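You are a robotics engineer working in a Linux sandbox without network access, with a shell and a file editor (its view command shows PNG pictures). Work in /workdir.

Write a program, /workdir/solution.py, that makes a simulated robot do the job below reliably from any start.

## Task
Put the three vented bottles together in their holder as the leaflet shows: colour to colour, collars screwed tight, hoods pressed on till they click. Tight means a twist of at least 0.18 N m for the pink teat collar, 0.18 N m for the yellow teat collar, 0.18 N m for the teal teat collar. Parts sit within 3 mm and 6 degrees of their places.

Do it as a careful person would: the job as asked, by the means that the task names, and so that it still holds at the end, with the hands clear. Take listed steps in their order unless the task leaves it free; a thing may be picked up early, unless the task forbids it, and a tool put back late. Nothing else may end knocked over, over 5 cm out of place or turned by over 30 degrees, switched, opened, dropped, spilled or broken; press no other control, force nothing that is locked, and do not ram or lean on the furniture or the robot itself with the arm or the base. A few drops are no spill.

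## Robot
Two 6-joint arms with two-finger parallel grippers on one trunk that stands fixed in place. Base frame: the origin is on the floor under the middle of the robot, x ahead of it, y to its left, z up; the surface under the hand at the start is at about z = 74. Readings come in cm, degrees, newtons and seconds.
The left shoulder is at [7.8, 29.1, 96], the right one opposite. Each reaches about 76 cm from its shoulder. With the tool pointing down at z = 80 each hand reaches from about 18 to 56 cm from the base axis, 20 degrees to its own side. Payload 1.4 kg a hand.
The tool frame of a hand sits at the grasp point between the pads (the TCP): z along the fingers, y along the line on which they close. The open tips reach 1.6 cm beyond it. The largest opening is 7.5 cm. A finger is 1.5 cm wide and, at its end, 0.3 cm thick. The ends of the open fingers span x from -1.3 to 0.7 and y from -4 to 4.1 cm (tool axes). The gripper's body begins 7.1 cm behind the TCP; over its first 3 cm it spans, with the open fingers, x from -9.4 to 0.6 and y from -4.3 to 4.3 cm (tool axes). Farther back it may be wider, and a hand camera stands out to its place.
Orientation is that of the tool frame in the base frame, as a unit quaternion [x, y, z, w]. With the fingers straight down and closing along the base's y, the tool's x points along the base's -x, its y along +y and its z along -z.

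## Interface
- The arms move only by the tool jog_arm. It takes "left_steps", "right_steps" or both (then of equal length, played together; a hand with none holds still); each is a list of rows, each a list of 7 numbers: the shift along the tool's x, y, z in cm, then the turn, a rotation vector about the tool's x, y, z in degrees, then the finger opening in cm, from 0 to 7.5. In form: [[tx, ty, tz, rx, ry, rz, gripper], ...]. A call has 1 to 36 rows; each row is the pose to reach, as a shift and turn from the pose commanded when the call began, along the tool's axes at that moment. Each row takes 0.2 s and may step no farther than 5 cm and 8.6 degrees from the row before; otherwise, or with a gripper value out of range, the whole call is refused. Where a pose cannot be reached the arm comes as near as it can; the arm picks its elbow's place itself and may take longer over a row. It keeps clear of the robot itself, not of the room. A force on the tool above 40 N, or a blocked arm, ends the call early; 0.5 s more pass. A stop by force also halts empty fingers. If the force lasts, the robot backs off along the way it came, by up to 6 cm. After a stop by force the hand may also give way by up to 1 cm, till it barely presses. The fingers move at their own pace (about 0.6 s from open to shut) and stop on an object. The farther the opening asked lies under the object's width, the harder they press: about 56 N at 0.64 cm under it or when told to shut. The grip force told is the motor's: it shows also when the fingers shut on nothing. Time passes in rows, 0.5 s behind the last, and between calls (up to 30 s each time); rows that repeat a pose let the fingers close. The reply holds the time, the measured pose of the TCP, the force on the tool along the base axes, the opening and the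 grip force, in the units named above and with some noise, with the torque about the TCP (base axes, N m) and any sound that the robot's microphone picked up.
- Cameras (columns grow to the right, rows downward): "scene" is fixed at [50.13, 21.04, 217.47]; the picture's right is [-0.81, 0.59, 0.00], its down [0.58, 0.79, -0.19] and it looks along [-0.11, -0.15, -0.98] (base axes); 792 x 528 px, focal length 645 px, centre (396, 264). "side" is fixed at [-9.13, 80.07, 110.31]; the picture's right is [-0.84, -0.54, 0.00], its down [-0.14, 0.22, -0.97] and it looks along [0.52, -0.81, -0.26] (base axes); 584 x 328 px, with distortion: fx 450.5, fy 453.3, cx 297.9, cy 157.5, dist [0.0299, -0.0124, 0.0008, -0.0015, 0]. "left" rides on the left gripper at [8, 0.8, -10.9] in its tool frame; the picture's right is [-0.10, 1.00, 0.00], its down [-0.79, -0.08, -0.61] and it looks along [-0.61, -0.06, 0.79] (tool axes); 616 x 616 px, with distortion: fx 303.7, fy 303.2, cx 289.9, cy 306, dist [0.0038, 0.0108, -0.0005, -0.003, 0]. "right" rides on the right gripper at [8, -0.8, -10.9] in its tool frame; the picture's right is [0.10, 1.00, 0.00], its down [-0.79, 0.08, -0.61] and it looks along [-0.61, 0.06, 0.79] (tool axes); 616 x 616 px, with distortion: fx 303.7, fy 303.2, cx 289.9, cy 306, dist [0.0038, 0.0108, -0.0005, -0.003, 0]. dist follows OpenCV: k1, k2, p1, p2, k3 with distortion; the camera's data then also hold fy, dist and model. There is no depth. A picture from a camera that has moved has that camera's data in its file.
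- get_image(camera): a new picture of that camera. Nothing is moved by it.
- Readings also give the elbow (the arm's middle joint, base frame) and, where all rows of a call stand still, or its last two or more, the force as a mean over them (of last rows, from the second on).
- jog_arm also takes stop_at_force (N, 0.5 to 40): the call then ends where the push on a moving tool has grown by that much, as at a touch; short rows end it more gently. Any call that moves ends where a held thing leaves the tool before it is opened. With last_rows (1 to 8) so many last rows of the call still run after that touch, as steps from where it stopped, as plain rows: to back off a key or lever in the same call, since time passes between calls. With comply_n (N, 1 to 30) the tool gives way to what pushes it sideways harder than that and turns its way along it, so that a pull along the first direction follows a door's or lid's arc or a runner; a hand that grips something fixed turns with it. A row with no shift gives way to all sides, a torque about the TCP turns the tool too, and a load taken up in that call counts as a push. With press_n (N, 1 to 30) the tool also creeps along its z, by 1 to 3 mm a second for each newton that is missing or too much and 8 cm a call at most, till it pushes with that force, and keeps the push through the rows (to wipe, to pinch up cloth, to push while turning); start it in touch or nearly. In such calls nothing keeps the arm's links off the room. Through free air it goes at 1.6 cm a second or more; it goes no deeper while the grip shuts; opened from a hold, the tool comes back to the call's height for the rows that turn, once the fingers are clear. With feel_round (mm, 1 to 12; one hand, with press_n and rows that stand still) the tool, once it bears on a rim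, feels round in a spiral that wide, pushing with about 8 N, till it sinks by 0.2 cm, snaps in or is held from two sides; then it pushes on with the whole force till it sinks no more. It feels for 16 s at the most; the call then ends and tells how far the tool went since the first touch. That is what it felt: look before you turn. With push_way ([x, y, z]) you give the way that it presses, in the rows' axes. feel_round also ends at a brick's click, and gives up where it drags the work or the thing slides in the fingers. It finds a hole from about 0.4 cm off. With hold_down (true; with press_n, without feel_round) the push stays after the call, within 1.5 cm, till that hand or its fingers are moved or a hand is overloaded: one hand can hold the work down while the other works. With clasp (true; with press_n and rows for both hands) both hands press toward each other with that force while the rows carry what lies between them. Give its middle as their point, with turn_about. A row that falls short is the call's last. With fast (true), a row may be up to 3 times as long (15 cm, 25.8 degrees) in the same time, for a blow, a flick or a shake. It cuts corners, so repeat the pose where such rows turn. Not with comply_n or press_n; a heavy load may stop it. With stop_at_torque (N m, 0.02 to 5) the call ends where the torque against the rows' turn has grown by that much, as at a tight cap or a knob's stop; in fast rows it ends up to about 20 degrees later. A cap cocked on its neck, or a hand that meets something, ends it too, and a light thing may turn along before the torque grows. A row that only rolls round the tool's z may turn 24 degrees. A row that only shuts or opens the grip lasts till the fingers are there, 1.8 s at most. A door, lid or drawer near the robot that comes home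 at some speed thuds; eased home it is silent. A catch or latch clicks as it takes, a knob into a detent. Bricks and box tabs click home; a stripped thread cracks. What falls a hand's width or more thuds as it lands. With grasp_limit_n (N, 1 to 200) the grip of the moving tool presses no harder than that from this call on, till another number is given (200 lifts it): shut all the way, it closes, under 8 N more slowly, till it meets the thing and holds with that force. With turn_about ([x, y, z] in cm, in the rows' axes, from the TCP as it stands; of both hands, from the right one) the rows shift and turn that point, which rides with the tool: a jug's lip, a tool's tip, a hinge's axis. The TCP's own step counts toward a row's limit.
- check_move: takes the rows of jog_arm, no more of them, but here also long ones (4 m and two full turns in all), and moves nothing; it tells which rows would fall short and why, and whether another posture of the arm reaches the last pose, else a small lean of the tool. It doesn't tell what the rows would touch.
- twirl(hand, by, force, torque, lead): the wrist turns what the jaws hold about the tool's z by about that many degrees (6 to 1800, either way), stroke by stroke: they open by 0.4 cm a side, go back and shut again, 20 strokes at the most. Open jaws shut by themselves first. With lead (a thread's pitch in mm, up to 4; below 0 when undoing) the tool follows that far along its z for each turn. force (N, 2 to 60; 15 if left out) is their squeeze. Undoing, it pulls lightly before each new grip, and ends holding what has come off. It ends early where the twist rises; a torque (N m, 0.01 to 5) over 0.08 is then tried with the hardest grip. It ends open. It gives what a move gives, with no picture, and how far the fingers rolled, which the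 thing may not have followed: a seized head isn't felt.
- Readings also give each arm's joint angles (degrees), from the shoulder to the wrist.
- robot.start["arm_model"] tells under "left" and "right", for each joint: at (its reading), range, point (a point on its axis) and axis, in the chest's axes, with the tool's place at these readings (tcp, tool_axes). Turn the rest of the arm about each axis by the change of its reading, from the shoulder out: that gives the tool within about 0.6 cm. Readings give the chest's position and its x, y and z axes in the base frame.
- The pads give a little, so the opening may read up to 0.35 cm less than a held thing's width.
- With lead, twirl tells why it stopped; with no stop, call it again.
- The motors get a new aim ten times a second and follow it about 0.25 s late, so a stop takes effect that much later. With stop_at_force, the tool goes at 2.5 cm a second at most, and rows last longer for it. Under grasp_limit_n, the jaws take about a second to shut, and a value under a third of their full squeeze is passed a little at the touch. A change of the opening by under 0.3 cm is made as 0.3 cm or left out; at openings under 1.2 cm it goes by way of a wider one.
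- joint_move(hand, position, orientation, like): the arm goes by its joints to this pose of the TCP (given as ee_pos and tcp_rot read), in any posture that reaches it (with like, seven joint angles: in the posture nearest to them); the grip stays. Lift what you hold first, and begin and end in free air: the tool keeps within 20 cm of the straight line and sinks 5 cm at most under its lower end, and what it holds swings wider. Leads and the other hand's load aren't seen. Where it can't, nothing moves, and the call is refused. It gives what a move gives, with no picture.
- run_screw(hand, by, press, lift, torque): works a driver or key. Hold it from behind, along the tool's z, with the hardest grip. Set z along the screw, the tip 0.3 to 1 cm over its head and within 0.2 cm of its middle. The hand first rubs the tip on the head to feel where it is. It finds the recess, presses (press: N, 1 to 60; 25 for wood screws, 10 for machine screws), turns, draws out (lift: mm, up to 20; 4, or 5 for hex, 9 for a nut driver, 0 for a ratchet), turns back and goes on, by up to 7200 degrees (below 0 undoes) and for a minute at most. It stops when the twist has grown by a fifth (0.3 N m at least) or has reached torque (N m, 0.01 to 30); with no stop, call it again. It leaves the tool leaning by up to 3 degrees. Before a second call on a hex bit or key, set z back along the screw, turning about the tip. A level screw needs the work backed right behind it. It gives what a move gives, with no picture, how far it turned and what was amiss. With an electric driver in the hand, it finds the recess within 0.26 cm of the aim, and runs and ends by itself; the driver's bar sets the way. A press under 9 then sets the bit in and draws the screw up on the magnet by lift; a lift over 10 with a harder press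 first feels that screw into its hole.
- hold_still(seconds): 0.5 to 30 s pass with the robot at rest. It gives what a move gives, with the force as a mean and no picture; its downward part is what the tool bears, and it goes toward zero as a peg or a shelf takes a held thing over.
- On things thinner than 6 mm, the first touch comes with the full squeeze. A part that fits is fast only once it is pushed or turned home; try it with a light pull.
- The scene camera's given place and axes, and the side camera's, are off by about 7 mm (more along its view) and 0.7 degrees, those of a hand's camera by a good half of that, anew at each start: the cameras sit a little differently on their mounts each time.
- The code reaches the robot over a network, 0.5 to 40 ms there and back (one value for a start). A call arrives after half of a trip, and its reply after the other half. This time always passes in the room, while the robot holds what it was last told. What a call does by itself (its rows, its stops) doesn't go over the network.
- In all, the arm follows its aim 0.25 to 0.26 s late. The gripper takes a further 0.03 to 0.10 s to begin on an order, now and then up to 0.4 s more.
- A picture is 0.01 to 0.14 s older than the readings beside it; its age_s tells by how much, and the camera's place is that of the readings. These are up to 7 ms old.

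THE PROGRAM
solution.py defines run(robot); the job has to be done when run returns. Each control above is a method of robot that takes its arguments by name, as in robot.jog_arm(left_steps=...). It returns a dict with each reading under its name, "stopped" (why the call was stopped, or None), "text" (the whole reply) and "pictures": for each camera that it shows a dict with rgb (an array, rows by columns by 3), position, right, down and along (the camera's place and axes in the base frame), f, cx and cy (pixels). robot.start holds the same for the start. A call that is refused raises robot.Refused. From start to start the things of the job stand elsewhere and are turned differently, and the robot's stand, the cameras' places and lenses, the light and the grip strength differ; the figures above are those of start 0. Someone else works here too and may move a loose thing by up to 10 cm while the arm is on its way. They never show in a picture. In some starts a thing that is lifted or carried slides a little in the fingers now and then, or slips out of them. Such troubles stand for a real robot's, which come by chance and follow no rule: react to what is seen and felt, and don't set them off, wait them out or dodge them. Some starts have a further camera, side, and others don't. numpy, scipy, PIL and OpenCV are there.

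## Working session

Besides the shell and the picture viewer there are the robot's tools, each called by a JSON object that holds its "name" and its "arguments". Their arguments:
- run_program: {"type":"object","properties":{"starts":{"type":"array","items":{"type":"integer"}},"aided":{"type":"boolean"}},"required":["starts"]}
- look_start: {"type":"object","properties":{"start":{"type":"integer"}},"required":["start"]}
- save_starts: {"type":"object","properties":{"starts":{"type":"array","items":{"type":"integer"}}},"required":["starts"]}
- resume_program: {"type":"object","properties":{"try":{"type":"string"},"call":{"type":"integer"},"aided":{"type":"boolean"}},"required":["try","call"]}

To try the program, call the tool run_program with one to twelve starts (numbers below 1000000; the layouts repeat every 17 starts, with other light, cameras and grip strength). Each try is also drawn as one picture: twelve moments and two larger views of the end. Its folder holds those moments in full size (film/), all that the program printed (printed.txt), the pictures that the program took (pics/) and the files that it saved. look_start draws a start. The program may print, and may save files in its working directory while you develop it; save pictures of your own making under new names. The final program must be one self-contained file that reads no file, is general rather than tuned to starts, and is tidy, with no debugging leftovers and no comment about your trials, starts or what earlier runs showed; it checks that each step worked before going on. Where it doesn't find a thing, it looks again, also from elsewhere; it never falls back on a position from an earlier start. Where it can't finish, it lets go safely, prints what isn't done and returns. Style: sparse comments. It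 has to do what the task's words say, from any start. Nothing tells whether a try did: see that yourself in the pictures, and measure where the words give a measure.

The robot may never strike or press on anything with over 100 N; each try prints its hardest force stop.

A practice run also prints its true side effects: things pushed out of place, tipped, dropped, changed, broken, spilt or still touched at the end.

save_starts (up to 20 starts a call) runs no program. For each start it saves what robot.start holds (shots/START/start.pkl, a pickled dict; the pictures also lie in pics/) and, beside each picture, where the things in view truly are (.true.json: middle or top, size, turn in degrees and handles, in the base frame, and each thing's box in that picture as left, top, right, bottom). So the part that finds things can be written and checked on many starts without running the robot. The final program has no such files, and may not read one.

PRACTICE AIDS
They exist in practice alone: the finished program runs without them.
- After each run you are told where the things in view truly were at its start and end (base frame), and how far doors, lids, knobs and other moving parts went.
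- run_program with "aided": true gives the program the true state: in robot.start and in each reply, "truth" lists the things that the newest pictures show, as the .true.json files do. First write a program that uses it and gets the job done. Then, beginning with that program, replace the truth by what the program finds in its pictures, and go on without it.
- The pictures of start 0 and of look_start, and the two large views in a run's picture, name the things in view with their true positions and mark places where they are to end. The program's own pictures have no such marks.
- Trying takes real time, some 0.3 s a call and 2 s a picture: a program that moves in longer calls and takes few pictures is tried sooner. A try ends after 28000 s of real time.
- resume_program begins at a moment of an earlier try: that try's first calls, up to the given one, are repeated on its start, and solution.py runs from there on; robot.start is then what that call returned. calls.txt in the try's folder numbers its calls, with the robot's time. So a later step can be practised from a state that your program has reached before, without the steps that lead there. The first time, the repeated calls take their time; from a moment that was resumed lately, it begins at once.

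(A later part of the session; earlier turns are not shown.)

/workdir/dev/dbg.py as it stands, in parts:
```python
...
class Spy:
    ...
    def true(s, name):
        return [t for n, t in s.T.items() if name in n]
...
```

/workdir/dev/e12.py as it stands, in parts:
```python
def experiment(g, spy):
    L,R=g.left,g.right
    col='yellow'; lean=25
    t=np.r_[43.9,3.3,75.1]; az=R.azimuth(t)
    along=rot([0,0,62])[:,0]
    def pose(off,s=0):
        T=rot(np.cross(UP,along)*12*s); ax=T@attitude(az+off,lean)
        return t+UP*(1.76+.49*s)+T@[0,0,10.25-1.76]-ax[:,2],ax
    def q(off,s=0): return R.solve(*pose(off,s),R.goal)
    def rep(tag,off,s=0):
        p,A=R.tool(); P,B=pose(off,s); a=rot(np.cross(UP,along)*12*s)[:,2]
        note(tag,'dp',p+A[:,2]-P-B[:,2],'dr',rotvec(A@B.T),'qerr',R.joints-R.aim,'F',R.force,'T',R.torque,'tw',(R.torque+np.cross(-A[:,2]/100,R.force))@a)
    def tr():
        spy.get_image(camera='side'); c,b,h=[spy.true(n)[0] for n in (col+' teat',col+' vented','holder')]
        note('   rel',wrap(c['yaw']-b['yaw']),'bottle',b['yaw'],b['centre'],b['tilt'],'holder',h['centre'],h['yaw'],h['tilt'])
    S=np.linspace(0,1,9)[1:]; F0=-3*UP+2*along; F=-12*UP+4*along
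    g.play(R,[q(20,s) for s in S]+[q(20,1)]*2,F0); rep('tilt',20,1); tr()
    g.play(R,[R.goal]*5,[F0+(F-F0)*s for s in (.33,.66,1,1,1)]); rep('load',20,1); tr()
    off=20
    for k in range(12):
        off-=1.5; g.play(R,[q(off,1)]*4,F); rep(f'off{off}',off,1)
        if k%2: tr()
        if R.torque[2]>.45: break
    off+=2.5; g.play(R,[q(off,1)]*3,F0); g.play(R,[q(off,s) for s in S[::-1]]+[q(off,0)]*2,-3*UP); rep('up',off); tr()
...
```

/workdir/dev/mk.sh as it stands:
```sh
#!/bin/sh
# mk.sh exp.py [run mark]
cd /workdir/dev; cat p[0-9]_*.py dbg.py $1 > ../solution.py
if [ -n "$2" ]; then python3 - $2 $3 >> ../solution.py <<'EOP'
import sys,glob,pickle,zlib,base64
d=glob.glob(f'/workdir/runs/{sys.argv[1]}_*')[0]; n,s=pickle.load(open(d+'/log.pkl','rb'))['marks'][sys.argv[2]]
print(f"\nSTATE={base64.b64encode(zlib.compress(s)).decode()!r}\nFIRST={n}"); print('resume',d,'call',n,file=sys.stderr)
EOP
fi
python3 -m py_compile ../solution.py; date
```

```bash
cd /workdir; ls runs; cat runs/015_start0/printed.txt | tail -30; ls start0/pics; python3 -c "
import json
for t in json.load(open('shots/0/pics/000_scene.true.json')) if isinstance(json.load(open('shots/0/pics/000_scene.true.json')),list) else json.load(open('shots/0/pics/000_scene.true.json')).values(): print(t)
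" | cut -c1-400
```

```text
002_start3
003_start0
004_start0
006_start0
007_start0
008_start0
009_start0
010_start0
011_start0
012_start0
013_start0
014_start0
015_start0
Traceback (most recent call last):
  File "solution.py", line 707, in run
    try: experiment(rig, spy)
         ~~~~~~~~~~^^^^^^^^^^
  File "solution.py", line 727, in experiment
    g.play(R,[q(20,s) for s in S]+[q(20,1)]*2,F0); rep('tilt',20,1); tr()
    ~~~~~~^^^^^^^^^^^^^^^^^^^^^^^^^^^^^^^^^^^^^^^
  File "solution.py", line 456, in play
    arm.drag, arm.goal = np.clip(arm.drag + (goal - arm.goal) / 0.25, -1, 1), goal
                                             ~~~~~^~~~~~~~~~
TypeError: unsupported operand type(s) for -: 'NoneType' and 'float'

000_left.json
000_left.png
000_right.json
000_right.png
000_scene.json
000_scene.png
000_side.json
000_side.png
0.0
[{'name': 'bottle holder', 'centre': [43.8, 3.2, 75.8], 'size': [24.0, 8.0, 3.7], 'yaw': -118.0, 'tilt': 0, 'foot_top_z': [74.0, 77.7], 'box': [350, 248, 399, 362]}, {'name': 'pink vented bottle', 'centre': [38.4, 27.5, 79.2], 'size': [4.8, 4.8, 10.4], 'yaw': -104.0, 'tilt': 0, 'foot_top_z': [74.0, 84.4], 'box': [448, 370, 474, 394]}, {'name': 'vent tube', 'centre': [47.6, 40.5, 80.2], 'size': [3.
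```

View /workdir/start0/pics/000_side.png

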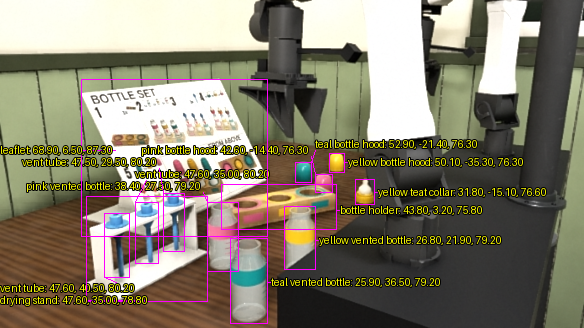

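View /workdir/start0/pics/000_scene.png

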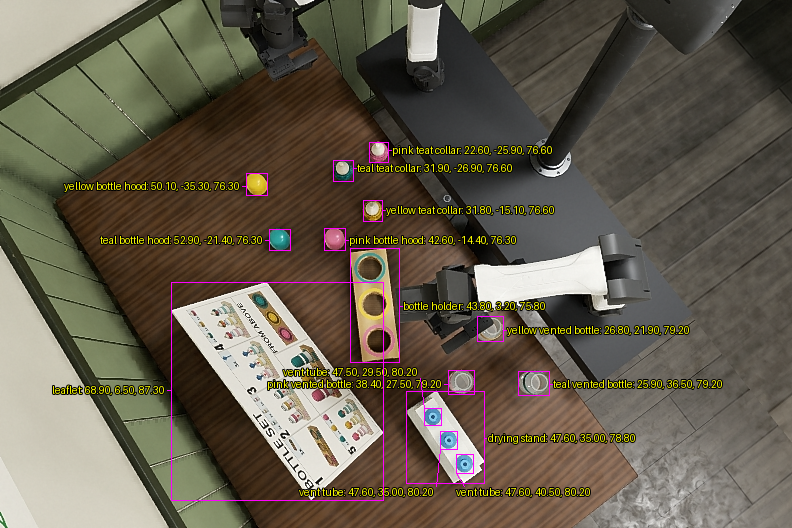

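```bash
cd /workdir/dev; sed -i 's/along=rot(\[0,0,62\])\[:,0\]/along=-rot([0,0,62])[:,0]/' e12.py
python3 - <<'E'
s=open('e12.py').read()
s=s.replace("    S=np.linspace(0,1,9)[1:];","    R.friction=np.array([0.22,0.75,0.55,0.43,0.46,0.43]); R.sag*=0; R.learn=lambda r:None\n    S=np.linspace(0,1,9)[1:];")
s=s.replace("R.learn=lambda r:None","Arm.learn=lambda s,r:None")
open('e12.py','w').write(s)
E
./mk.sh e12.py 014 g15
```

```text
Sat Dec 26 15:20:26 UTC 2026resume /workdir/runs/014_start0 call 309
```

{"name": "resume_program", "arguments": {"try": "runs/014_start0", "call": 309, "aided": true}}

```text
start 0: the program ran to its end; ended at 520 s after 71 calls; force stops 0; side effects: none; picture: runs/016_start0/film.png
truly, at the start (base frame, cm): bottle holder middle [43.8, 3.2, 75.8], turned -118.0 degrees; pink vented bottle middle [38.4, 27.5, 79.2], turned -104.0 degrees; vent tube middle [47.6, 40.5, 80.2], turned -91.0 degrees; yellow vented bottle middle [26.8, 21.9, 79.2], turned -70.0 degrees; vent tube middle [47.6, 35.0, 80.2], turned -91.0 degrees; teal vented bottle middle [25.9, 36.5, 79.2], turned -63.0 degrees; vent tube middle [47.5, 29.5, 80.2], turned -91.0 degrees; pink teat collar middle [22.6, -25.9, 76.6], turned -4.0 degrees; pink bottle hood middle [42.6, -14.4, 76.3], turned -16.0 degrees; yellow teat collar middle [31.8, -15.1, 76.6], turned 30.0 degrees; yellow bottle hood middle [50.1, -35.3, 76.3], turned -37.0 degrees; teal teat collar middle [31.9, -26.9, 76.6], turned -22.0 degrees; teal bottle hood middle [52.9, -21.4, 76.3], turned 18.0 degrees; drying stand middle [47.6, 35.0, 78.8], turned -91.0 degrees; leaflet middle [68.9, 6.5, 87.3], turned -86.0 degrees
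truly, at the end (base frame, cm): bottle holder middle [44.2, 2.7, 75.8], turned -119.0 degrees; pink vented bottle middle [48.1, 9.7, 80.3], turned -126.0 degrees; vent tube middle [47.6, 40.6, 80.2], turned -91.0 degrees; yellow vented bottle middle [44.2, 2.7, 80.3], turned 67.0 degrees; vent tube middle [44.1, 2.7, 82.0], turned 21.0 degrees; teal vented bottle middle [25.9, 36.5, 79.2], turned -63.0 degrees; vent tube middle [48.2, 9.7, 82.0], turned -113.0 degrees; pink teat collar middle [22.6, -25.9, 76.6], turned -4.0 degrees; pink bottle hood middle [42.6, -14.4, 76.3], turned -16.0 degrees; yellow teat collar middle [44.2, 2.7, 86.9], turned -32.0 degrees; yellow bottle hood middle [44.2, 2.7, 88.0], turned 8.0 degrees; teal teat collar middle [31.9, -26.9, 76.6], turned -22.0 degrees; teal bottle hood middle [52.9, -21.4, 76.3], turned 18.0 degrees; leaflet middle [68.9, 6.5, 87.3], turned -86.0 degrees; drying stand middle [47.5, 35.1, 78.8], turned -91.0 degrees
so far: 12
[364] z0 None right p [43.36  1.94 88.45] qerr [ 0.01 -0.76 -0.91  2.29  0.52 -0.06] F [-1.4 -1.2  3.7] T [ 0.03 -0.02 -0.01] w 4.29 28.6
[365] jog_arm stops so far: 12
[365] F3 None right p [43.28  1.84 88.41] qerr [ 0.   -2.02 -1.24  1.14  0.6  -0.16] F [1.1 0.  7.8] T [ 0.06 -0.07 -0.02] w 4.29 28.8
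[366] jog_arm stops so far: 12
[366] F6 None right p [43.23  1.82 88.39] qerr [ 0.   -3.06 -2.    0.2   0.58 -0.15] F [-1.3 -0.6 10.2] T [ 0.16 -0.14 -0.01] w 4.29 28.2
[367]    TRUE yellow bottle hood [44.3, 2.8, 88.0] yaw 10.0 tilt 1 [85.7, 90.3] 
[367]    TRUE yellow teat collar [44.2, 2.8, 86.8] yaw -31.0 tilt 1 [84.1, 89.4] 
[368] jog_arm stops so far: 12
[368] F9 None right p [43.22  1.74 88.38] qerr [-0.03 -4.13 -2.74 -0.74  0.67 -0.26] F [-1.9 -2.5 11.6] T [ 0.18 -0.26 -0.01] w 4.29 28.8
[369] jog_arm stops so far: 12
[369] F12 None right p [43.18  1.66 88.31] qerr [-0.06 -5.38 -3.   -2.08  0.76 -0.26] F [ 1.8  0.7 17.1] T [ 0.24 -0.28  0.03] w 4.29 29.1
[370]    TRUE yellow bottle hood [44.3, 2.8, 88.0] yaw 10.0 tilt 1 [85.7, 90.3] 
[370]    TRUE yellow teat collar [44.2, 2.8, 86.8] yaw -31.0 tilt 0 [84.2, 89.4] 
[371] jog_arm heard: snap stops so far: 12
[371] F15 None right p [43.15  1.67 88.24] qerr [-0.1  -6.26 -3.97 -2.91  0.55 -0.26] F [-2.1 -1.7 17.6] T [ 0.44 -0.35  0.03] w 4.29 29.2
[372] jog_arm stops so far: 12
[372] F18 None right p [43.01  1.5  87.93] qerr [-0.16 -7.55 -3.66 -4.56  0.52 -0.26] F [-0.9 -0.7 21. ] T [ 0.53 -0.35  0.04] w 4.3 29.0
[373]    TRUE yellow bottle hood [44.2, 2.9, 88.0] yaw 9.0 tilt 1 [85.7, 90.4] 
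[373]    TRUE yellow teat collar [44.2, 2.9, 86.9] yaw -32.0 tilt 1 [84.3, 89.5] 
[374] jog_arm stops so far: 12
[374] F21 None right p [42.87  1.43 87.81] qerr [-0.09 -8.63 -4.17 -5.53  0.71 -0.16] F [-2.4 -1.3 24.3] T [ 0.62 -0.36  0.05] w 4.3 29.5
[375] jog_arm stops so far: 12
[375] F24 None right p [42.75  1.35 87.14] qerr [-0.07 -9.43 -3.94 -7.45  0.68 -0.15] F [ 0.6 -0.5 24.9] T [ 0.71 -0.57  0.02] w 4.3 29.4
[376]    TRUE yellow bottle hood [44.2, 2.9, 88.0] yaw 8.0 tilt 1 [85.7, 90.4] 
[376]    TRUE yellow teat collar [44.2, 2.9, 86.9] yaw -32.0 tilt 0 [84.3, 89.5] 
[377] jog_arm stops so far: 12
[378] jog_arm stops so far: 12
[379] jog_arm stops so far: 12
[380]    TRUE yellow bottle hood [44.2, 2.7, 88.0] yaw 8.0 tilt 0 [85.7, 90.3] 
[380]    TRUE yellow teat collar [44.2, 2.7, 86.9] yaw -32.0 tilt 0 [84.3, 89.5] 
[380]    TRUE yellow vented bottle [44.2, 2.7, 80.3] yaw 67.0 tilt 0 [75.1, 85.5]
```

```bash
cd /workdir; grep -v "stops so far" runs/016_start0/printed.txt | grep -v '^so far' | cut -c1-230 | head -70; grep -c . runs/016_start0/printed.txt; grep -n heard runs/016_start0/printed.txt
```

```text
[310] tilt dp [ 0.16 -0.04 -0.13] dr [-0.61 -0.09 -0.44] qerr [ 0.6  -0.02 -2.31 -3.3   0.07 -0.27] F [4.2 4.1 0.9] T [-0.08  0.   -0.03] tw -0.01
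[311]    rel -100.0 bottle 78.0 [43.6, 2.7, 80.5] 9 holder [43.8, 3.2, 75.8] -118.0 0
[312] load dp [0.31 0.27 0.03] dr [ 0.74 -0.95 -0.28] qerr [0. 0. 0. 0. 0. 0.] F [-0.2  0.4 -0.2] T [ 0.16 -0.06  0.03] tw 0.02
[313]    rel -100.0 bottle 78.0 [43.6, 2.7, 80.6] 7 holder [43.8, 3.2, 75.8] -118.0 0
[314] off18.5 dp [0.44 0.37 0.15] dr [ 1.08 -1.33  0.78] qerr [0. 0. 0. 0. 0. 0.] F [0.4 0.8 0.6] T [0.17 0.01 0.  ] tw -0.02
[315] off17.0 dp [0.4  0.32 0.13] dr [ 0.55 -1.27  0.75] qerr [0. 0. 0. 0. 0. 0.] F [-0.2  0.4 -1.3] T [ 0.16 -0.07  0.  ] tw -0.0
[316]    rel -100.0 bottle 79.0 [43.6, 2.7, 80.7] 6 holder [43.8, 3.1, 75.8] -118.0 0
[317] off15.5 dp [0.41 0.27 0.17] dr [ 0.54 -1.32  0.69] qerr [0. 0. 0. 0. 0. 0.] F [ 0.3  1.8 -0.1] T [ 0.21 -0.06  0.03] tw 0.02
[318] off14.0 dp [0.31 0.02 0.03] dr [-0.13 -0.88  0.32] qerr [0. 0. 0. 0. 0. 0.] F [-0.9  1.5 -1.1] T [ 0.15 -0.1   0.05] tw 0.05
[319]    rel -100.0 bottle 79.0 [43.6, 2.6, 80.6] 8 holder [43.8, 3.1, 75.8] -118.0 0
[320] off12.5 dp [ 0.3   0.01 -0.  ] dr [ 0.08 -1.25  0.51] qerr [0. 0. 0. 0. 0. 0.] F [ 0.2  2.  -0.9] T [ 0.15 -0.08  0.01] tw 0.01
[321] off11.0 dp [ 0.42 -0.02  0.02] dr [ 0.03 -1.35  0.35] qerr [0. 0. 0. 0. 0. 0.] F [0.1 0.1 1.5] T [0.07 0.01 0.03] tw 0.02
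[322]    rel -100.0 bottle 76.0 [43.8, 2.6, 80.6] 9 holder [44.1, 3.2, 75.8] -119.0 0
[323] off9.5 dp [ 0.14 -0.79 -0.32] dr [-2.06 -0.4  -0.19] qerr [  0.13  -3.79  -3.21 -11.65  -1.68  -1.22] F [ 1.2  2.2 12. ] T [ 0.33 -0.39  0.14] tw 0.17
[324] off8.0 dp [ 0.42 -0.16 -0.01] dr [-0.59 -1.23  0.89] qerr [0. 0. 0. 0. 0. 0.] F [-0.5  1.1 -0.7] T [ 0.06 -0.02  0.06] tw 0.05
[325]    rel -100.0 bottle 74.0 [43.8, 2.5, 80.6] 9 holder [44.1, 3.0, 75.8] -119.0 0
[326] off6.5 dp [ 0.53 -0.18 -0.02] dr [-0.47 -1.16 -0.03] qerr [0. 0. 0. 0. 0. 0.] F [ 0.  -0.1  6.1] T [-0.01  0.08 -0.02] tw -0.03
[327] off5.0 dp [ 0.6  -0.24 -0.02] dr [-0.15 -1.81 -0.1 ] qerr [0. 0. 0. 0. 0. 0.] F [ 0.7  0.3 -1. ] T [-0.05  0.1   0.02] tw 0.01
[328]    rel -99.0 bottle 70.0 [44.0, 2.4, 80.6] 9 holder [44.3, 2.9, 75.9] -120.0 0
[329] off3.5 dp [ 0.62 -0.34 -0.06] dr [-0.53 -1.45 -0.06] qerr [0. 0. 0. 0. 0. 0.] F [0.4 0.6 1.9] T [0.04 0.09 0.01] tw -0.01
[330] off2.0 dp [ 0.71 -0.29 -0.03] dr [-0.42 -1.46 -0.2 ] qerr [0. 0. 0. 0. 0. 0.] F [ 0.3  0.  -1.1] T [ 0.06 -0.02  0.02] tw 0.02
[331]    rel -99.0 bottle 67.0 [44.1, 2.3, 80.6] 9 holder [44.4, 2.9, 75.8] -119.0 0
[333] up dp [ 0.39 -0.21  0.1 ] dr [-0.69 -0.81  0.03] qerr [-0.33 -1.63 -0.71 -1.36  0.38 -0.14] F [-4.  -3.3  3.3] T [ 0.15 -0.12  0.  ] tw -0.0
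[334]    rel -100.0 bottle 70.0 [44.2, 2.9, 80.4] 3 holder [44.1, 2.7, 75.8] -119.0 0
[338]    rel -100.0 bottle 69.0 [44.1, 2.6, 80.3] 0 holder [44.1, 2.7, 75.8] -119.0 0
[339] MARK tight
[349] down right p [ 48.9  -35.98  77.07] qerr [-0.63 -1.98  0.23  1.88  0.99 -1.16] F [ 0.  -1.5  1.3] T [0.04 0.03 0.06] w 7.5 0.1
[350] grip right p [ 48.78 -36.    76.74] qerr [-0.55 -1.62  0.43  1.56  1.4  -0.86] F [-0.7 -0.1  0.7] T [0.02 0.03 0.  ] w 4.12 26.3
[352]    TRUE yellow bottle hood [40.9, -30.0, 94.0] yaw -37.0 tilt 1 [91.7, 96.4] 
[352] [ 40.03 -30.35  94.32]
[360]    TRUE yellow bottle hood [44.4, 2.7, 90.2] yaw 10.0 tilt 1 [87.9, 92.6] 
[360]    TRUE yellow teat collar [44.1, 2.6, 86.9] yaw -31.0 tilt 0 [84.3, 89.5] 
[360] MARK over
[361] z2 None right p [43.42  1.79 89.75] qerr [-0.2   1.19 -0.86  2.09  0.25 -0.43] F [3.3 2.4 0.5] T [0.03 0.06 0.06] w 4.29 28.6
[362] z1 None right p [43.3   1.83 88.87] qerr [-0.1   0.4  -0.45  1.92  0.23 -0.34] F [1.9 1.3 0.5] T [-0.02  0.06  0.04] w 4.29 27.8
[363] z0.5 None right p [43.27  1.89 88.52] qerr [ 0.01 -0.08 -0.5   1.99  0.42 -0.05] F [-0.4 -1.   2.5] T [-0.01 -0.03  0.05] w 4.29 28.5
[364] z0 None right p [43.36  1.94 88.45] qerr [ 0.01 -0.76 -0.91  2.29  0.52 -0.06] F [-1.4 -1.2  3.7] T [ 0.03 -0.02 -0.01] w 4.29 28.6
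[365] F3 None right p [43.28  1.84 88.41] qerr [ 0.   -2.02 -1.24  1.14  0.6  -0.16] F [1.1 0.  7.8] T [ 0.06 -0.07 -0.02] w 4.29 28.8
[366] F6 None right p [43.23  1.82 88.39] qerr [ 0.   -3.06 -2.    0.2   0.58 -0.15] F [-1.3 -0.6 10.2] T [ 0.16 -0.14 -0.01] w 4.29 28.2
[367]    TRUE yellow bottle hood [44.3, 2.8, 88.0] yaw 10.0 tilt 1 [85.7, 90.3] 
[367]    TRUE yellow teat collar [44.2, 2.8, 86.8] yaw -31.0 tilt 1 [84.1, 89.4] 
[368] F9 None right p [43.22  1.74 88.38] qerr [-0.03 -4.13 -2.74 -0.74  0.67 -0.26] F [-1.9 -2.5 11.6] T [ 0.18 -0.26 -0.01] w 4.29 28.8
[369] F12 None right p [43.18  1.66 88.31] qerr [-0.06 -5.38 -3.   -2.08  0.76 -0.26] F [ 1.8  0.7 17.1] T [ 0.24 -0.28  0.03] w 4.29 29.1
[370]    TRUE yellow bottle hood [44.3, 2.8, 88.0] yaw 10.0 tilt 1 [85.7, 90.3] 
[370]    TRUE yellow teat collar [44.2, 2.8, 86.8] yaw -31.0 tilt 0 [84.2, 89.4] 
[371] F15 None right p [43.15  1.67 88.24] qerr [-0.1  -6.26 -3.97 -2.91  0.55 -0.26] F [-2.1 -1.7 17.6] T [ 0.44 -0.35  0.03] w 4.29 29.2
[372] F18 None right p [43.01  1.5  87.93] qerr [-0.16 -7.55 -3.66 -4.56  0.52 -0.26] F [-0.9 -0.7 21. ] T [ 0.53 -0.35  0.04] w 4.3 29.0
[373]    TRUE yellow bottle hood [44.2, 2.9, 88.0] yaw 9.0 tilt 1 [85.7, 90.4] 
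[373]    TRUE yellow teat collar [44.2, 2.9, 86.9] yaw -32.0 tilt 1 [84.3, 89.5] 
[374] F21 None right p [42.87  1.43 87.81] qerr [-0.09 -8.63 -4.17 -5.53  0.71 -0.16] F [-2.4 -1.3 24.3] T [ 0.62 -0.36  0.05] w 4.3 29.5
[375] F24 None right p [42.75  1.35 87.14] qerr [-0.07 -9.43 -3.94 -7.45  0.68 -0.15] F [ 0.6 -0.5 24.9] T [ 0.71 -0.57  0.02] w 4.3 29.4
[376]    TRUE yellow bottle hood [44.2, 2.9, 88.0] yaw 8.0 tilt 1 [85.7, 90.4] 
[376]    TRUE yellow teat collar [44.2, 2.9, 86.9] yaw -32.0 tilt 0 [84.3, 89.5] 
[380]    TRUE yellow bottle hood [44.2, 2.7, 88.0] yaw 8.0 tilt 0 [85.7, 90.3] 
[380]    TRUE yellow teat collar [44.2, 2.7, 86.9] yaw -32.0 tilt 0 [84.3, 89.5] 
[380]    TRUE yellow vented bottle [44.2, 2.7, 80.3] yaw 67.0 tilt 0 [75.1, 85.5] 
108
91:[371] jog_arm heard: snap stops so far: 12
```

```bash
cd /workdir; cat dev/e11.py; grep -v "stops so far" runs/014_start0/printed.txt | grep -v '^so far' | cut -c1-200 | head -70; cat dev/e10.py;  grep -v "stops so far" runs/013_start0/printed.txt | grep -v '^so far' | cut -c1-200 | head -50
```

```text
def experiment(g, spy):
    L,R=g.left,g.right
    col='yellow'; lean=25
    t=np.r_[43.9,3.3,0]; az=R.azimuth(t)
    z=84.25+1.1
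    def pose(off,dz=0): 
        ax=attitude(az+off,lean); return np.r_[t[:2],z+dz]-ax[:,2],ax
    def arc(a,b,F=None,step=5,**o):
        q=R.goal; G=[]
        for off in np.linspace(a,b,int(abs(b-a)/step)+1): q=R.solve(*pose(off),q); G.append(q)
        return g.play(R,G+G[-1:]*2,F,**o)
    def rep(tag,off):
        p,A=R.tool(); P,B=pose(off)
        note(tag,'dp',p+A[:,2]-P-B[:,2],'dr',rotvec(A@B.T),'qerr',R.joints-R.aim,'F',R.force,'T',R.torque)
    def tr():
        spy.get_image(camera='side'); c,b,h=[spy.true(n)[0] for n in (col+' teat',col+' vented','holder')]
        note('   rel',wrap(c['yaw']-b['yaw']),'bottle',b['yaw'],b['centre'],b['tilt'],'holder',h['centre'],h['yaw'],h['tilt'])
    along=rot([0,0,62])[:,0]
    for down,lat in ((10,4),(15,6),(18,8),(20,10)):
        F=-down*UP+lat*along
        st=g.play(R,[R.goal]*6,[F*s for s in (.25,.5,.75,1,1,1)]); rep(f'load {down} {lat} {st}',20); tr()
        if st: return
        for off in (10,0,-10,-20):
            st=arc(off+10,off,F,2.5); rep(f'off{off} {st}',off); tr()
            if st: return
        g.play(R,[R.goal]*5,[F*s for s in (.75,.5,.25,0,0)]); rep('unload',-20)
        g.grip(R,5.8); tr(); arc(-20,20,None,7.5); g.settle(R,*pose(20)); g.grip(R,0); rep('grip',20); spy.mark(f'g{down}')
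[273] load 10 4 None dp [-0.08  0.18 -0.1 ] dr [-0.43 -0.15 -0.08] qerr [-0.5  -3.87 -2.48  2.32  0.96 -0.3 ] F [-4.2 -5.4 11.7] T [-0.01 -0.17  0.01]
[274]    rel -81.0 bottle 136.0 [44.0, 3.4, 80.3] 1 holder [43.8, 3.2, 75.8] -118.0 0
[275] off10 None dp [-0.08  0.14 -0.12] dr [-0.24 -0.26  0.44] qerr [-0.59 -2.53 -1.91  1.69  0.98 -1.02] F [ 1.6 -0.3 10.4] T [-0.09 -0.06  0.08]
[276]    rel -89.0 bottle 134.0 [43.9, 3.4, 80.3] 1 holder [43.8, 3.2, 75.8] -118.0 0
[277] off0 None dp [-0.09  0.15 -0.14] dr [-0.35 -0.23  0.58] qerr [-0.56 -2.44 -2.05  1.75  1.33 -1.31] F [-1.3 -3.2  7.7] T [-0.09 -0.03  0.08]
[278]    rel -98.0 bottle 133.0 [43.9, 3.4, 80.3] 1 holder [43.8, 3.2, 75.8] -118.0 0
[279] off-10 None dp [-0.13  0.15 -0.14] dr [-0.62 -0.12  1.41] qerr [-0.54 -2.84 -1.57  1.35  1.46 -2.26] F [-3.6 -5.8  9.3] T [-0.09 -0.17  0.1 ]
[280]    rel -100.0 bottle 126.0 [43.9, 3.4, 80.3] 1 holder [43.8, 3.2, 75.8] -118.0 0
[281] off-20 None dp [-0.15  0.13 -0.17] dr [-0.98  0.01  1.15] qerr [-0.45 -3.57 -1.78  1.96  2.13 -2.18] F [-1.7 -4.3 11.6] T [-0.04 -0.13  0.16]
[282]    rel -100.0 bottle 116.0 [43.9, 3.4, 80.2] 1 holder [43.8, 3.2, 75.8] -118.0 0
[283] unload dp [ 0.09 -0.   -0.04] dr [-0.97 -0.24  0.35] qerr [-0.01 -0.13 -0.68  0.45  0.36 -1.02] F [0.5 0.  2.2] T [-0.03 -0.07  0.06]
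[285]    rel -99.0 bottle 115.0 [43.8, 3.3, 80.3] 0 holder [43.8, 3.2, 75.8] -118.0 0
[293] grip dp [ 0.1  -0.23 -0.03] dr [-0.05  0.13 -0.1 ] qerr [-0.42 -0.68 -0.47  0.53 -0.47 -0.57] F [2.5 1.2 3.1] T [-0.01  0.06  0.  ]
[293] MARK g10
[294] load 15 6 None dp [-0.16 -0.02 -0.18] dr [-0.86 -0.21 -0.  ] qerr [-0.85 -5.56 -2.88  3.4   1.59 -0.58] F [-5.5 -6.3 16.2] T [-0.04 -0.3   0.02]
[295]    rel -99.0 bottle 116.0 [44.0, 3.3, 80.2] 1 holder [43.8, 3.2, 75.8] -118.0 0
[296] off10 None dp [-0.3   0.05 -0.19] dr [-0.83 -0.15  1.2 ] qerr [-0.79 -4.31 -2.73  3.17  1.55 -1.88] F [ 0.4 -3.3 16.1] T [-0.14 -0.11  0.17]
[297]    rel -100.0 bottle 108.0 [43.9, 3.4, 80.2] 1 holder [43.9, 3.2, 75.8] -118.0 0
[298] off0 None dp [-0.33  0.04 -0.18] dr [-0.91 -0.16  1.76] qerr [-0.79 -4.38 -2.6   3.01  1.88 -2.66] F [-1.5 -4.6 14. ] T [-0.16 -0.08  0.18]
[299]    rel -99.0 bottle 98.0 [43.9, 3.4, 80.2] 1 holder [43.9, 3.2, 75.8] -118.0 0
[300] off-10 None dp [-0.3   0.08 -0.19] dr [-1.11  0.08  1.34] qerr [-0.75 -4.41 -2.47  2.61  2.58 -2.49] F [-3.  -6.  12.8] T [-0.1  -0.21  0.11]
[301]    rel -100.0 bottle 88.0 [43.9, 3.4, 80.2] 1 holder [43.9, 3.2, 75.8] -118.0 0
[302] off-20 None dp [-0.38  0.1  -0.21] dr [-1.27  0.23  2.2 ] qerr [-0.72 -5.26 -2.07  2.78  2.8  -3.47] F [-4.5 -6.4 15.4] T [-0.16 -0.16  0.22]
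[303]    rel -100.0 bottle 79.0 [43.9, 3.4, 80.2] 1 holder [43.9, 3.2, 75.8] -118.0 0
[304] unload dp [-0.11 -0.09 -0.11] dr [-1.23 -0.13  0.71] qerr [ 0.03 -0.22  0.02  0.26  0.26 -1.38] F [1.2 1.  2.9] T [ 0.02 -0.04  0.11]
[306]    rel -100.0 bottle 77.0 [43.8, 3.3, 80.3] 0 holder [43.9, 3.2, 75.8] -118.0 0
[309] grip dp [0.03 0.07 0.11] dr [ 0.23 -0.2  -0.31] qerr [-0.26 -0.86 -0.45  0.34 -0.44 -0.25] F [-2.4 -2.2  0.8] T [ 0.    0.09 -0.01]
[309] MARK g15
[310] load 18 8 None dp [-0.05  0.53 -0.04] dr [ 0.5  -0.39  0.15] qerr [-1.09 -6.66 -3.06  3.77  1.24 -0.18] F [-6.1 -7.4 20. ] T [-0.06 -0.08  0.07]
[311]    rel -100.0 bottle 78.0 [44.0, 3.5, 80.3] 2 holder [43.9, 3.2, 75.8] -118.0 0
[312] off10 None dp [0.36 1.17 0.09] dr [ 1.7  -1.73  1.81] qerr [-0.97 -5.15 -2.9   1.59  1.12 -1.88] F [ 0.5 -4.5 17.8] T [-0.09 -0.02  0.23]
[313]    rel -100.0 bottle 71.0 [44.1, 3.7, 80.5] 8 holder [43.9, 3.2, 75.8] -118.0 0
[314] off0 None dp [0.88 1.45 0.07] dr [ 2.02 -2.91  1.96] qerr [-0.94 -4.8  -3.11  0.16  2.15 -2.54] F [-3.5 -5.6 13.4] T [-0.08 -0.1   0.19]
[315]    rel -100.0 bottle 62.0 [44.3, 3.9, 80.5] 12 holder [43.9, 3.3, 75.8] -118.0 0
[316] off-10 None dp [1.1  1.58 0.04] dr [ 1.15 -4.07  4.68] qerr [-0.72 -5.19 -2.26 -1.4   2.96 -5.75] F [-3.7 -7.9 13.4] T [ 0.04 -0.34  0.7 ]
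[317]    rel -101.0 bottle 60.0 [44.3, 3.9, 80.5] 12 holder [43.8, 3.3, 75.8] -118.0 0
[318] off-20 None dp [ 0.75  2.07 -0.  ] dr [ 0.94 -3.4   5.98] qerr [-0.24 -5.51 -3.19 -0.25  3.1  -6.7 ] F [-3.2 -7.9 15.2] T [ 0.04 -0.44  0.78]
[319]    rel -100.0 bottle 52.0 [43.8, 4.6, 80.5] 12 holder [43.1, 4.1, 75.8] -124.0 0
[320] unload dp [0.86 1.78 0.26] dr [ 1.82 -2.47  1.93] qerr [ 0.55  0.63 -1.67 -2.85 -0.71 -1.59] F [-2.1 -1.5 -0.9] T [ 0.1  -0.35  0.21]
[322]    rel -100.0 bottle 51.0 [42.6, 4.5, 80.3] 0 holder [42.7, 4.6, 75.8] -128.0 0
[330] grip dp [-0.08  1.33  1.83] dr [ 2.74 -1.16  0.76] qerr [ 0.51 -4.1  -2.68  1.01 -3.47  0.81] F [-1.6 -0.3 12.8] T [0.09 0.16 0.08]
[330] MARK g18
[331] load 20 10 stopped in row 6 (right hand): the arm was blocked; the commanded pose is now the measured one dp [-0.06  2.55  1.97] dr [ 5.5  -1.44  1.44] qerr [0. 0. 0. 0. 0. 0.] F [-0.2  1.2  2.7
[332]    rel -99.0 bottle 52.0 [43.3, 5.2, 80.6] 14 holder [42.7, 4.6, 75.8] -128.0 0
def experiment(g, spy):
    L,R=g.left,g.right
    R.friction=np.array([0.22,0.74,0.58,0.48,0.44,0.47]); R.sag=np.zeros(6)
    col='yellow'; lean=25
    t=np.r_[43.9,3.3,0]; az=R.azimuth(t)
    z=84.25+1.1
    def pose(off,dz=0): 
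        ax=attitude(az+off,lean); return np.r_[t[:2],z+dz]-ax[:,2],ax
    def arc(a,b,F,step=5):
        q=R.goal; G=[]
        for off in np.linspace(a,b,int(abs(b-a)/step)+1): q=R.solve(*pose(off),q); G.append(q)
        return g.play(R,G+G[-1:]*2,F)
    def rep(tag,off):
        p,A=R.tool(); P,B=pose(off)
        note(tag,'dp',p+A[:,2]-P-B[:,2],'dr',rotvec(A@B.T),'qerr',R.joints-R.aim,'F',R.force,'T',R.torque)
    def tr(): spy.get_image(camera='side'); spy.tell(col+' teat',col+' vented','holder')
    g.grip(R,5.8); arc(-45,20,0,7.5); g.settle(R,*pose(20)); g.grip(R,0); rep('grip',20); tr(); note('give',R.give(R.goal))
    spy.mark('gripped')
    for F in (4,8,12,16,20):
        st=g.play(R,[R.goal]*4,[F-2,F,F,F]); rep(f'F{F} {st}',20)
        if st: return
    tr()
    for off in (15,10,5,0,-5,-10,-15,-20):
        st=arc(off+5,off,20,2.5); rep(f'off{off} {st}',off)
        if st: return
        if off%10==0: tr()
    spy.mark('f20')
    for F in (24,28):
        st=g.play(R,[R.goal]*4,[F-2,F,F,F]); rep(f'F{F} {st}',-20)
        if st: return
    for off in (-25,-30,-35,-40):
        st=arc(off+5,off,28,2.5); rep(f'off{off} {st}',off)
        if st: return
        if off%10==0: tr()
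[271] grip dp [ 0.02 -0.02  0.  ] dr [-0.22 -0.22 -0.19] qerr [-0.13 -0.78 -0.52  0.41 -0.04 -0.33] F [-1.6 -1.   1.7] T [-0.01  0.03  0.  ]
[272]    TRUE yellow teat collar [44.0, 3.3, 86.9] yaw 55.0 tilt 1 [84.3, 89.5] 
[272]    TRUE yellow vented bottle [43.9, 3.3, 80.3] yaw 136.0 tilt 1 [75.1, 85.5] 
[272]    TRUE bottle holder [43.8, 3.2, 75.8] yaw -118.0 tilt 0 [74.0, 77.7] 
[272] give [0.01 0.37 0.22 0.35 0.07 0.  ]
[272] MARK gripped
[273] F4 None dp [-0.05 -0.03 -0.09] dr [-0.49 -0.17 -0.17] qerr [-0.07 -2.26 -1.36 -0.92 -0.1  -0.39] F [-0.7 -0.8  3.7] T [ 0.02 -0.1   0.03]
[274] F8 None dp [-0.07 -0.1  -0.14] dr [-0.73 -0.21 -0.13] qerr [-0.06 -3.73 -2.18 -2.25 -0.19 -0.49] F [-0.4  0.   7.7] T [ 0.04 -0.24  0.03]
[275] F12 None dp [-0.12 -0.15 -0.19] dr [-0.81 -0.11 -0.14] qerr [-0.08 -5.22 -2.96 -3.62 -0.48 -0.49] F [-0.2  1.3 13.1] T [ 0.12 -0.34  0.03]
[276] F16 None dp [-0.22 -0.2  -0.28] dr [-1.15  0.01 -0.13] qerr [-0.02 -6.61 -3.86 -4.77 -0.56 -0.5 ] F [-1.  -0.3 18.5] T [ 0.25 -0.28  0.09]
[277] F20 None dp [-0.36 -0.37 -0.41] dr [-1.75  0.61 -0.18] qerr [-0.05 -7.63 -5.47 -5.06 -0.74 -0.5 ] F [-2.8 -2.2 20.7] T [ 0.34 -0.42  0.04]
[278]    TRUE yellow teat collar [43.9, 3.4, 86.8] yaw 55.0 tilt 0 [84.2, 89.4] 
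[278]    TRUE yellow vented bottle [43.9, 3.4, 80.2] yaw 136.0 tilt 0 [75.0, 85.5] 
[278]    TRUE bottle holder [43.8, 3.2, 75.8] yaw -118.0 tilt 0 [74.0, 77.7] 
[279] off15 None dp [-0.41 -0.42 -0.46] dr [-1.43  0.54  0.57] qerr [-0.17 -6.44 -4.59 -5.93 -0.95 -1.24] F [ 2.8  2.6 21.4] T [ 0.05 -0.21  0.07]
[280] off10 None dp [-0.31 -0.33 -0.32] dr [-1.18  0.34  0.38] qerr [-0.17 -6.52 -4.71 -6.28 -0.62 -1.03] F [ 1.4  0.4 19.6] T [ 0.2  -0.26  0.08]
[281]    TRUE yellow teat collar [43.9, 3.4, 86.8] yaw 45.0 tilt 0 [84.2, 89.4] 
[281]    TRUE yellow vented bottle [43.9, 3.3, 80.2] yaw 135.0 tilt 0 [75.0, 85.4] 
[281]    TRUE bottle holder [43.8, 3.2, 75.8] yaw -118.0 tilt 0 [74.0, 77.7] 
[282] off5 None dp [-0.3  -0.31 -0.33] dr [-1.23  0.52  0.26] qerr [-0.19 -6.28 -5.16 -6.04 -0.33 -0.9 ] F [-0.6 -2.4 19.5] T [ 0.34 -0.35  0.1 ]
[283] off0 None dp [-0.32 -0.41 -0.38] dr [-0.94  0.39  0.37] qerr [-0.31 -6.8  -4.03 -7.   -0.22 -1.06] F [ 1.7  0.7 18.4] T [ 0.21 -0.23  0.12]
[284]    TRUE yellow teat collar [43.9, 3.3, 86.8] yaw 35.0 tilt 0 [84.2, 89.4] 
[284]    TRUE yellow vented bottle [43.9, 3.3, 80.2] yaw 135.0 tilt 0 [75.0, 85.4] 
[284]    TRUE bottle holder [43.8, 3.2, 75.8] yaw -118.0 tilt 0 [74.0, 77.7] 
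[285] off-5 None dp [-0.33 -0.31 -0.35] dr [-1.09  0.49  0.5 ] qerr [-0.21 -6.56 -4.6  -6.59  0.14 -1.1 ] F [-1.1 -2.3 17.5] T [ 0.34 -0.34  0.15]
[286] off-10 None dp [-0.39 -0.31 -0.35] dr [-1.15  0.77  0.81] qerr [-0.23 -6.91 -4.21 -6.84  0.22 -1.35] F [-1.1 -2.3 19.4] T [ 0.4  -0.37  0.18]
[287]    TRUE yellow teat collar [43.8, 3.4, 86.8] yaw 25.0 tilt 0 [84.1, 89.4] 
[287]    TRUE yellow vented bottle [43.8, 3.4, 80.2] yaw 125.0 tilt 0 [75.0, 85.4] 
[287]    TRUE bottle holder [43.8, 3.2, 75.8] yaw -118.0 tilt 0 [74.0, 77.7] 
[288] off-15 None dp [-0.41 -0.34 -0.36] dr [-1.37  1.23  1.18] qerr [-0.31 -7.42 -4.77 -5.95  0.24 -1.72] F [-1.  -2.3 19.8] T [ 0.45 -0.37  0.19]
[289] off-20 None dp [-0.41 -0.33 -0.36] dr [-1.39  1.34  0.78] qerr [-0.29 -7.33 -5.07 -5.49  0.68 -1.32] F [-1.8 -3.1 21.4] T [ 0.44 -0.43  0.16]
[290]    TRUE yellow teat collar [43.8, 3.4, 86.8] yaw 15.0 tilt 0 [84.1, 89.4] 
[290]    TRUE yellow vented bottle [43.8, 3.3, 80.2] yaw 115.0 tilt 0 [75.0, 85.5] 
[290]    TRUE bottle holder [43.8, 3.2, 75.8] yaw -118.0 tilt 0 [74.0, 77.7] 
[290] MARK f20
[291] F24 None dp [-0.64 -0.55 -0.75] dr [-2.    1.92  0.46] qerr [-0.28 -8.51 -5.78 -6.52  1.15 -1.02] F [-0.2 -1.5 23.4] T [ 0.59 -0.51  0.04]
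[292] F28 None dp [-0.76 -0.7  -1.1 ] dr [-2.35  2.11  0.31] qerr [-0.27 -9.9  -6.07 -8.24  1.58 -0.92] F [ 1.1  0.  27.5] T [ 0.45 -0.45  0.06]
[293] off-25 None dp [-0.76 -0.66 -1.09] dr [-2.31  2.2   1.1 ] qerr [-0.32 -9.88 -6.08 -7.96  1.63 -1.66] F [-1.6 -2.7 28.1] T [ 0.55 -0.54  0.13]
[294] off-30 stopped in row 5 (right hand): the arm was blocked; the commanded pose is now the measured one dp [-0.01 -0.04 -0.26] dr [-0.79  0.62  1.36] qerr [0. 0. 0. 0. 0. 0.] F [4.1 1.8 3.6] T [ 0
```

```bash
cd /workdir; python3 -c "
import pickle,numpy as np
s=pickle.load(open('shots/0/start.pkl','rb'))
for k in ('left','right'):
  m=s['arm_model'][k]
  for kk,v in m.items(): print(k,kk,v)
print(s['text'][:1500])
"
```

```text
left at [27.98, 10.02, 0.0, 96.22, 73.24, 90.4, 27.78]
left range [[-148.0, 173.0], [-88.0, 118.0], [0.0, 0.0], [2.0, 175.0], [-88.0, 88.0], [2.0, 178.0], [-118.0, 118.0]]
left point [[6.0, 30.0, -4.09], [7.77, 29.06, 0.0], [7.77, 29.06, 0.0], [11.82, 26.9, 26.0], [34.08, 15.08, 24.9], [37.62, 13.2, 17.54], [34.18, 15.06, 13.98]]
left axis [[0.0, 0.0, -1.0], [0.4692, 0.8831, 0.0], [0.0, 0.0, 0.0], [0.4692, 0.8831, 0.0], [0.4692, 0.8831, 0.0], [0.8831, -0.4692, 0.009], [-0.0112, -0.0019, 0.9999]]
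left slides [False, False, False, False, False, False, False]
left tcp [29.92, 15.1, 0.83]
left tool_axes [[-0.9999, 0.0034, -0.0112], [0.0034, 1.0, 0.0019], [0.0112, 0.0019, -0.9999]]
right at [-28.65, 5.73, 0.0, 100.91, 72.97, 90.84, -28.18]
right range [[-148.0, 173.0], [-88.0, 118.0], [0.0, 0.0], [2.0, 175.0], [-88.0, 88.0], [2.0, 178.0], [-118.0, 118.0]]
right point [[6.0, -30.0, -4.09], [7.76, -30.96, 0.0], [7.76, -30.96, 0.0], [10.07, -32.22, 26.27], [32.18, -44.3, 25.0], [35.69, -46.22, 17.63], [32.22, -44.38, 14.07]]
right axis [[0.0, 0.0, 1.0], [0.4795, 0.8775, 0.0], [0.0, 0.0, 0.0], [0.4795, 0.8775, 0.0], [0.4795, 0.8775, 0.0], [-0.8775, 0.4795, -0.0069], [-0.001, -0.0162, -0.9999]]
right slides [False, False, False, False, False, False, False]
right tcp [27.8, -44.56, 0.98]
right tool_axes [[-1.0, 0.0083, 0.0009], [0.0083, 0.9998, -0.0163], [-0.001, -0.0162, -0.9999]]
time: 0.0
left_ee_pos: [29.93, 15.1, 96.83]
left_tcp_rot: [0.002, 1.0, 0.001, 0.005]
left_ft_force: [-0.1, 0.5, -0.3]
left_wrist_torque: [-0.03, 0.0, -0.01]
left_width: 7.5
left_grasp_force: 0.1
left_joint angles: [28.0, 10.0, 0.0, 96.2, 73.2, 90.4, 27.8]
left_elbow: [11.81, 26.89, 121.99]
right_ee_pos: [27.8, -44.57, 96.99]
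right_tcp_rot: [0.004, 1.0, -0.008, -0.001]
right_ft_force: [1.2, -0.1, 0.0]
right_wrist_torque: [0.01, -0.03, 0.0]
right_width: 7.5
right_grasp_force: 0.0
right_joint angles: [-28.7, 5.7, 0.0, 100.9, 73.0, 90.8, -28.2]
right_elbow: [10.11, -32.19, 122.3]
chest position: [0.0, 0.0, 95.97]
chest axes: [[1.0, 0.0, 0.0], [0.0, 1.0, 0.0], [0.0, 0.0, 1.0]]
```

```bash
cd /workdir; python3 - <<'E'
import json,glob
def T(s):
    out={}
    for f in glob.glob(f'shots/{s}/pics/*.true.json'):
        d=json.load(open(f))
        for v in d.values():
            if isinstance(v,list):
                for t in v: out[(t['name'],tuple(t['centre']))]=t
    return list(out.values())
for s in list(range(17))+[17,18,34]:
    t=T(s); h=[x for x in t if 'holder' in x['name']][0]; l=[x for x in t if 'leaflet' in x['name']][0]
    print(s,len(t),h['centre'],h['yaw'],h['foot_top_z'],'|',l['centre'],l['size'],l['yaw'],l['tilt'],l['foot_top_z'])
E
grep -h -i "body\|reach" runs/*/printed.txt | cut -c1-400 | sort | uniq | head; ls runs/006_start0/pics | head -60 | tr '\n' ' '
```

```text
0 15 [43.8, 3.2, 75.8] -118.0 [74.0, 77.7] | [68.9, 6.5, 87.3] [42.0, 19.3, 26.5] -86.0 0 [74.0, 100.5]
1 15 [46.0, 2.3, 75.8] -94.0 [74.0, 77.7] | [70.7, 4.3, 87.3] [42.0, 19.3, 26.5] -78.0 0 [74.0, 100.5]
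2 15 [44.4, 5.9, 75.8] -76.0 [74.0, 77.7] | [70.0, -8.4, 87.3] [42.0, 19.3, 26.5] -79.0 0 [74.0, 100.5]
3 15 [36.6, 3.5, 75.8] -98.0 [74.0, 77.7] | [70.7, 8.7, 87.3] [42.0, 19.3, 26.5] -96.0 0 [74.0, 100.5]
    raise Trouble(f"the {arm.name} hand cannot reach {np.round(position)}")
<run_path>.Trouble: the right hand cannot reach [44.  3. 92.]
[54] jog_arm right hand out of reach, approached as far as the arm can: row 1 (row 1: the arm would meet the robot's body; short by 0.3 cm and 4.0 degrees)
[92] jog_arm left hand out of reach, approached as far as the arm can: row 1 (row 1: the arm would meet the robot's body; short by 1.0 cm and 0.0 degrees)
[93] jog_arm left hand out of reach, approached as far as the arm can: row 1 (row 1: the arm would meet the robot's body; short by 4.5 cm and 1.0 degrees)
[94] jog_arm left hand out of reach, approached as far as the arm can: row 1 (row 1: the arm would meet the robot's body; short by 4.5 cm and 1.0 degrees)
[95] jog_arm left hand out of reach, approached as far as the arm can: row 1 (row 1: the arm would meet the robot's body; short by 4.6 cm and 1.0 degrees)
[96] jog_arm left hand out of reach, approached as far as the arm can: row 1 (row 1: the arm would meet the robot's body; short by 4.6 cm and 1.0 degrees)
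[97] jog_arm left hand out of reach, approached as far as the arm can: row 1 (row 1: the arm would meet the robot's body; short by 4.8 cm and 1.0 degrees)
[98] jog_arm left hand out of reach, approached as far as the arm can: row 1 (row 1: the arm would meet the robot's body; short by 1.2 cm and 1.0 degrees)
000_left.json 000_left.png 000_right.json 000_right.png 000_scene.json 000_scene.png 000_side.json 000_side.png 003_scene.json 003_scene.png 005_left.json 005_left.png 008_left.json 008_left.png 010_left.json 010_left.png 012_left.json 012_left.png 015_left.json 015_left.png 017_left.json 017_left.png 020_left.json 020_left.png 022_left.json 022_left.png 024_left.json 024_left.png 028_right.json 028_right.png 031_right.json 031_right.png 033_right.json 033_right.png 036_right.json 036_right.png 038_right.json 038_right.png 041_right.json 041_right.png 043_right.json 043_right.png 048_right.json 048_right.png 051_right.json 051_right.png 053_right.json 053_right.png 055_right.json 055_right.png 059_right.json 059_right.png 061_right.json 061_right.png 064_right.json 064_right.png 066_right.json 066_right.png 071_left.json 071_left.png Traceback (most recent call last):
  File "<stdin>", line 11, in <module>
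IndexError: list index out of range
```

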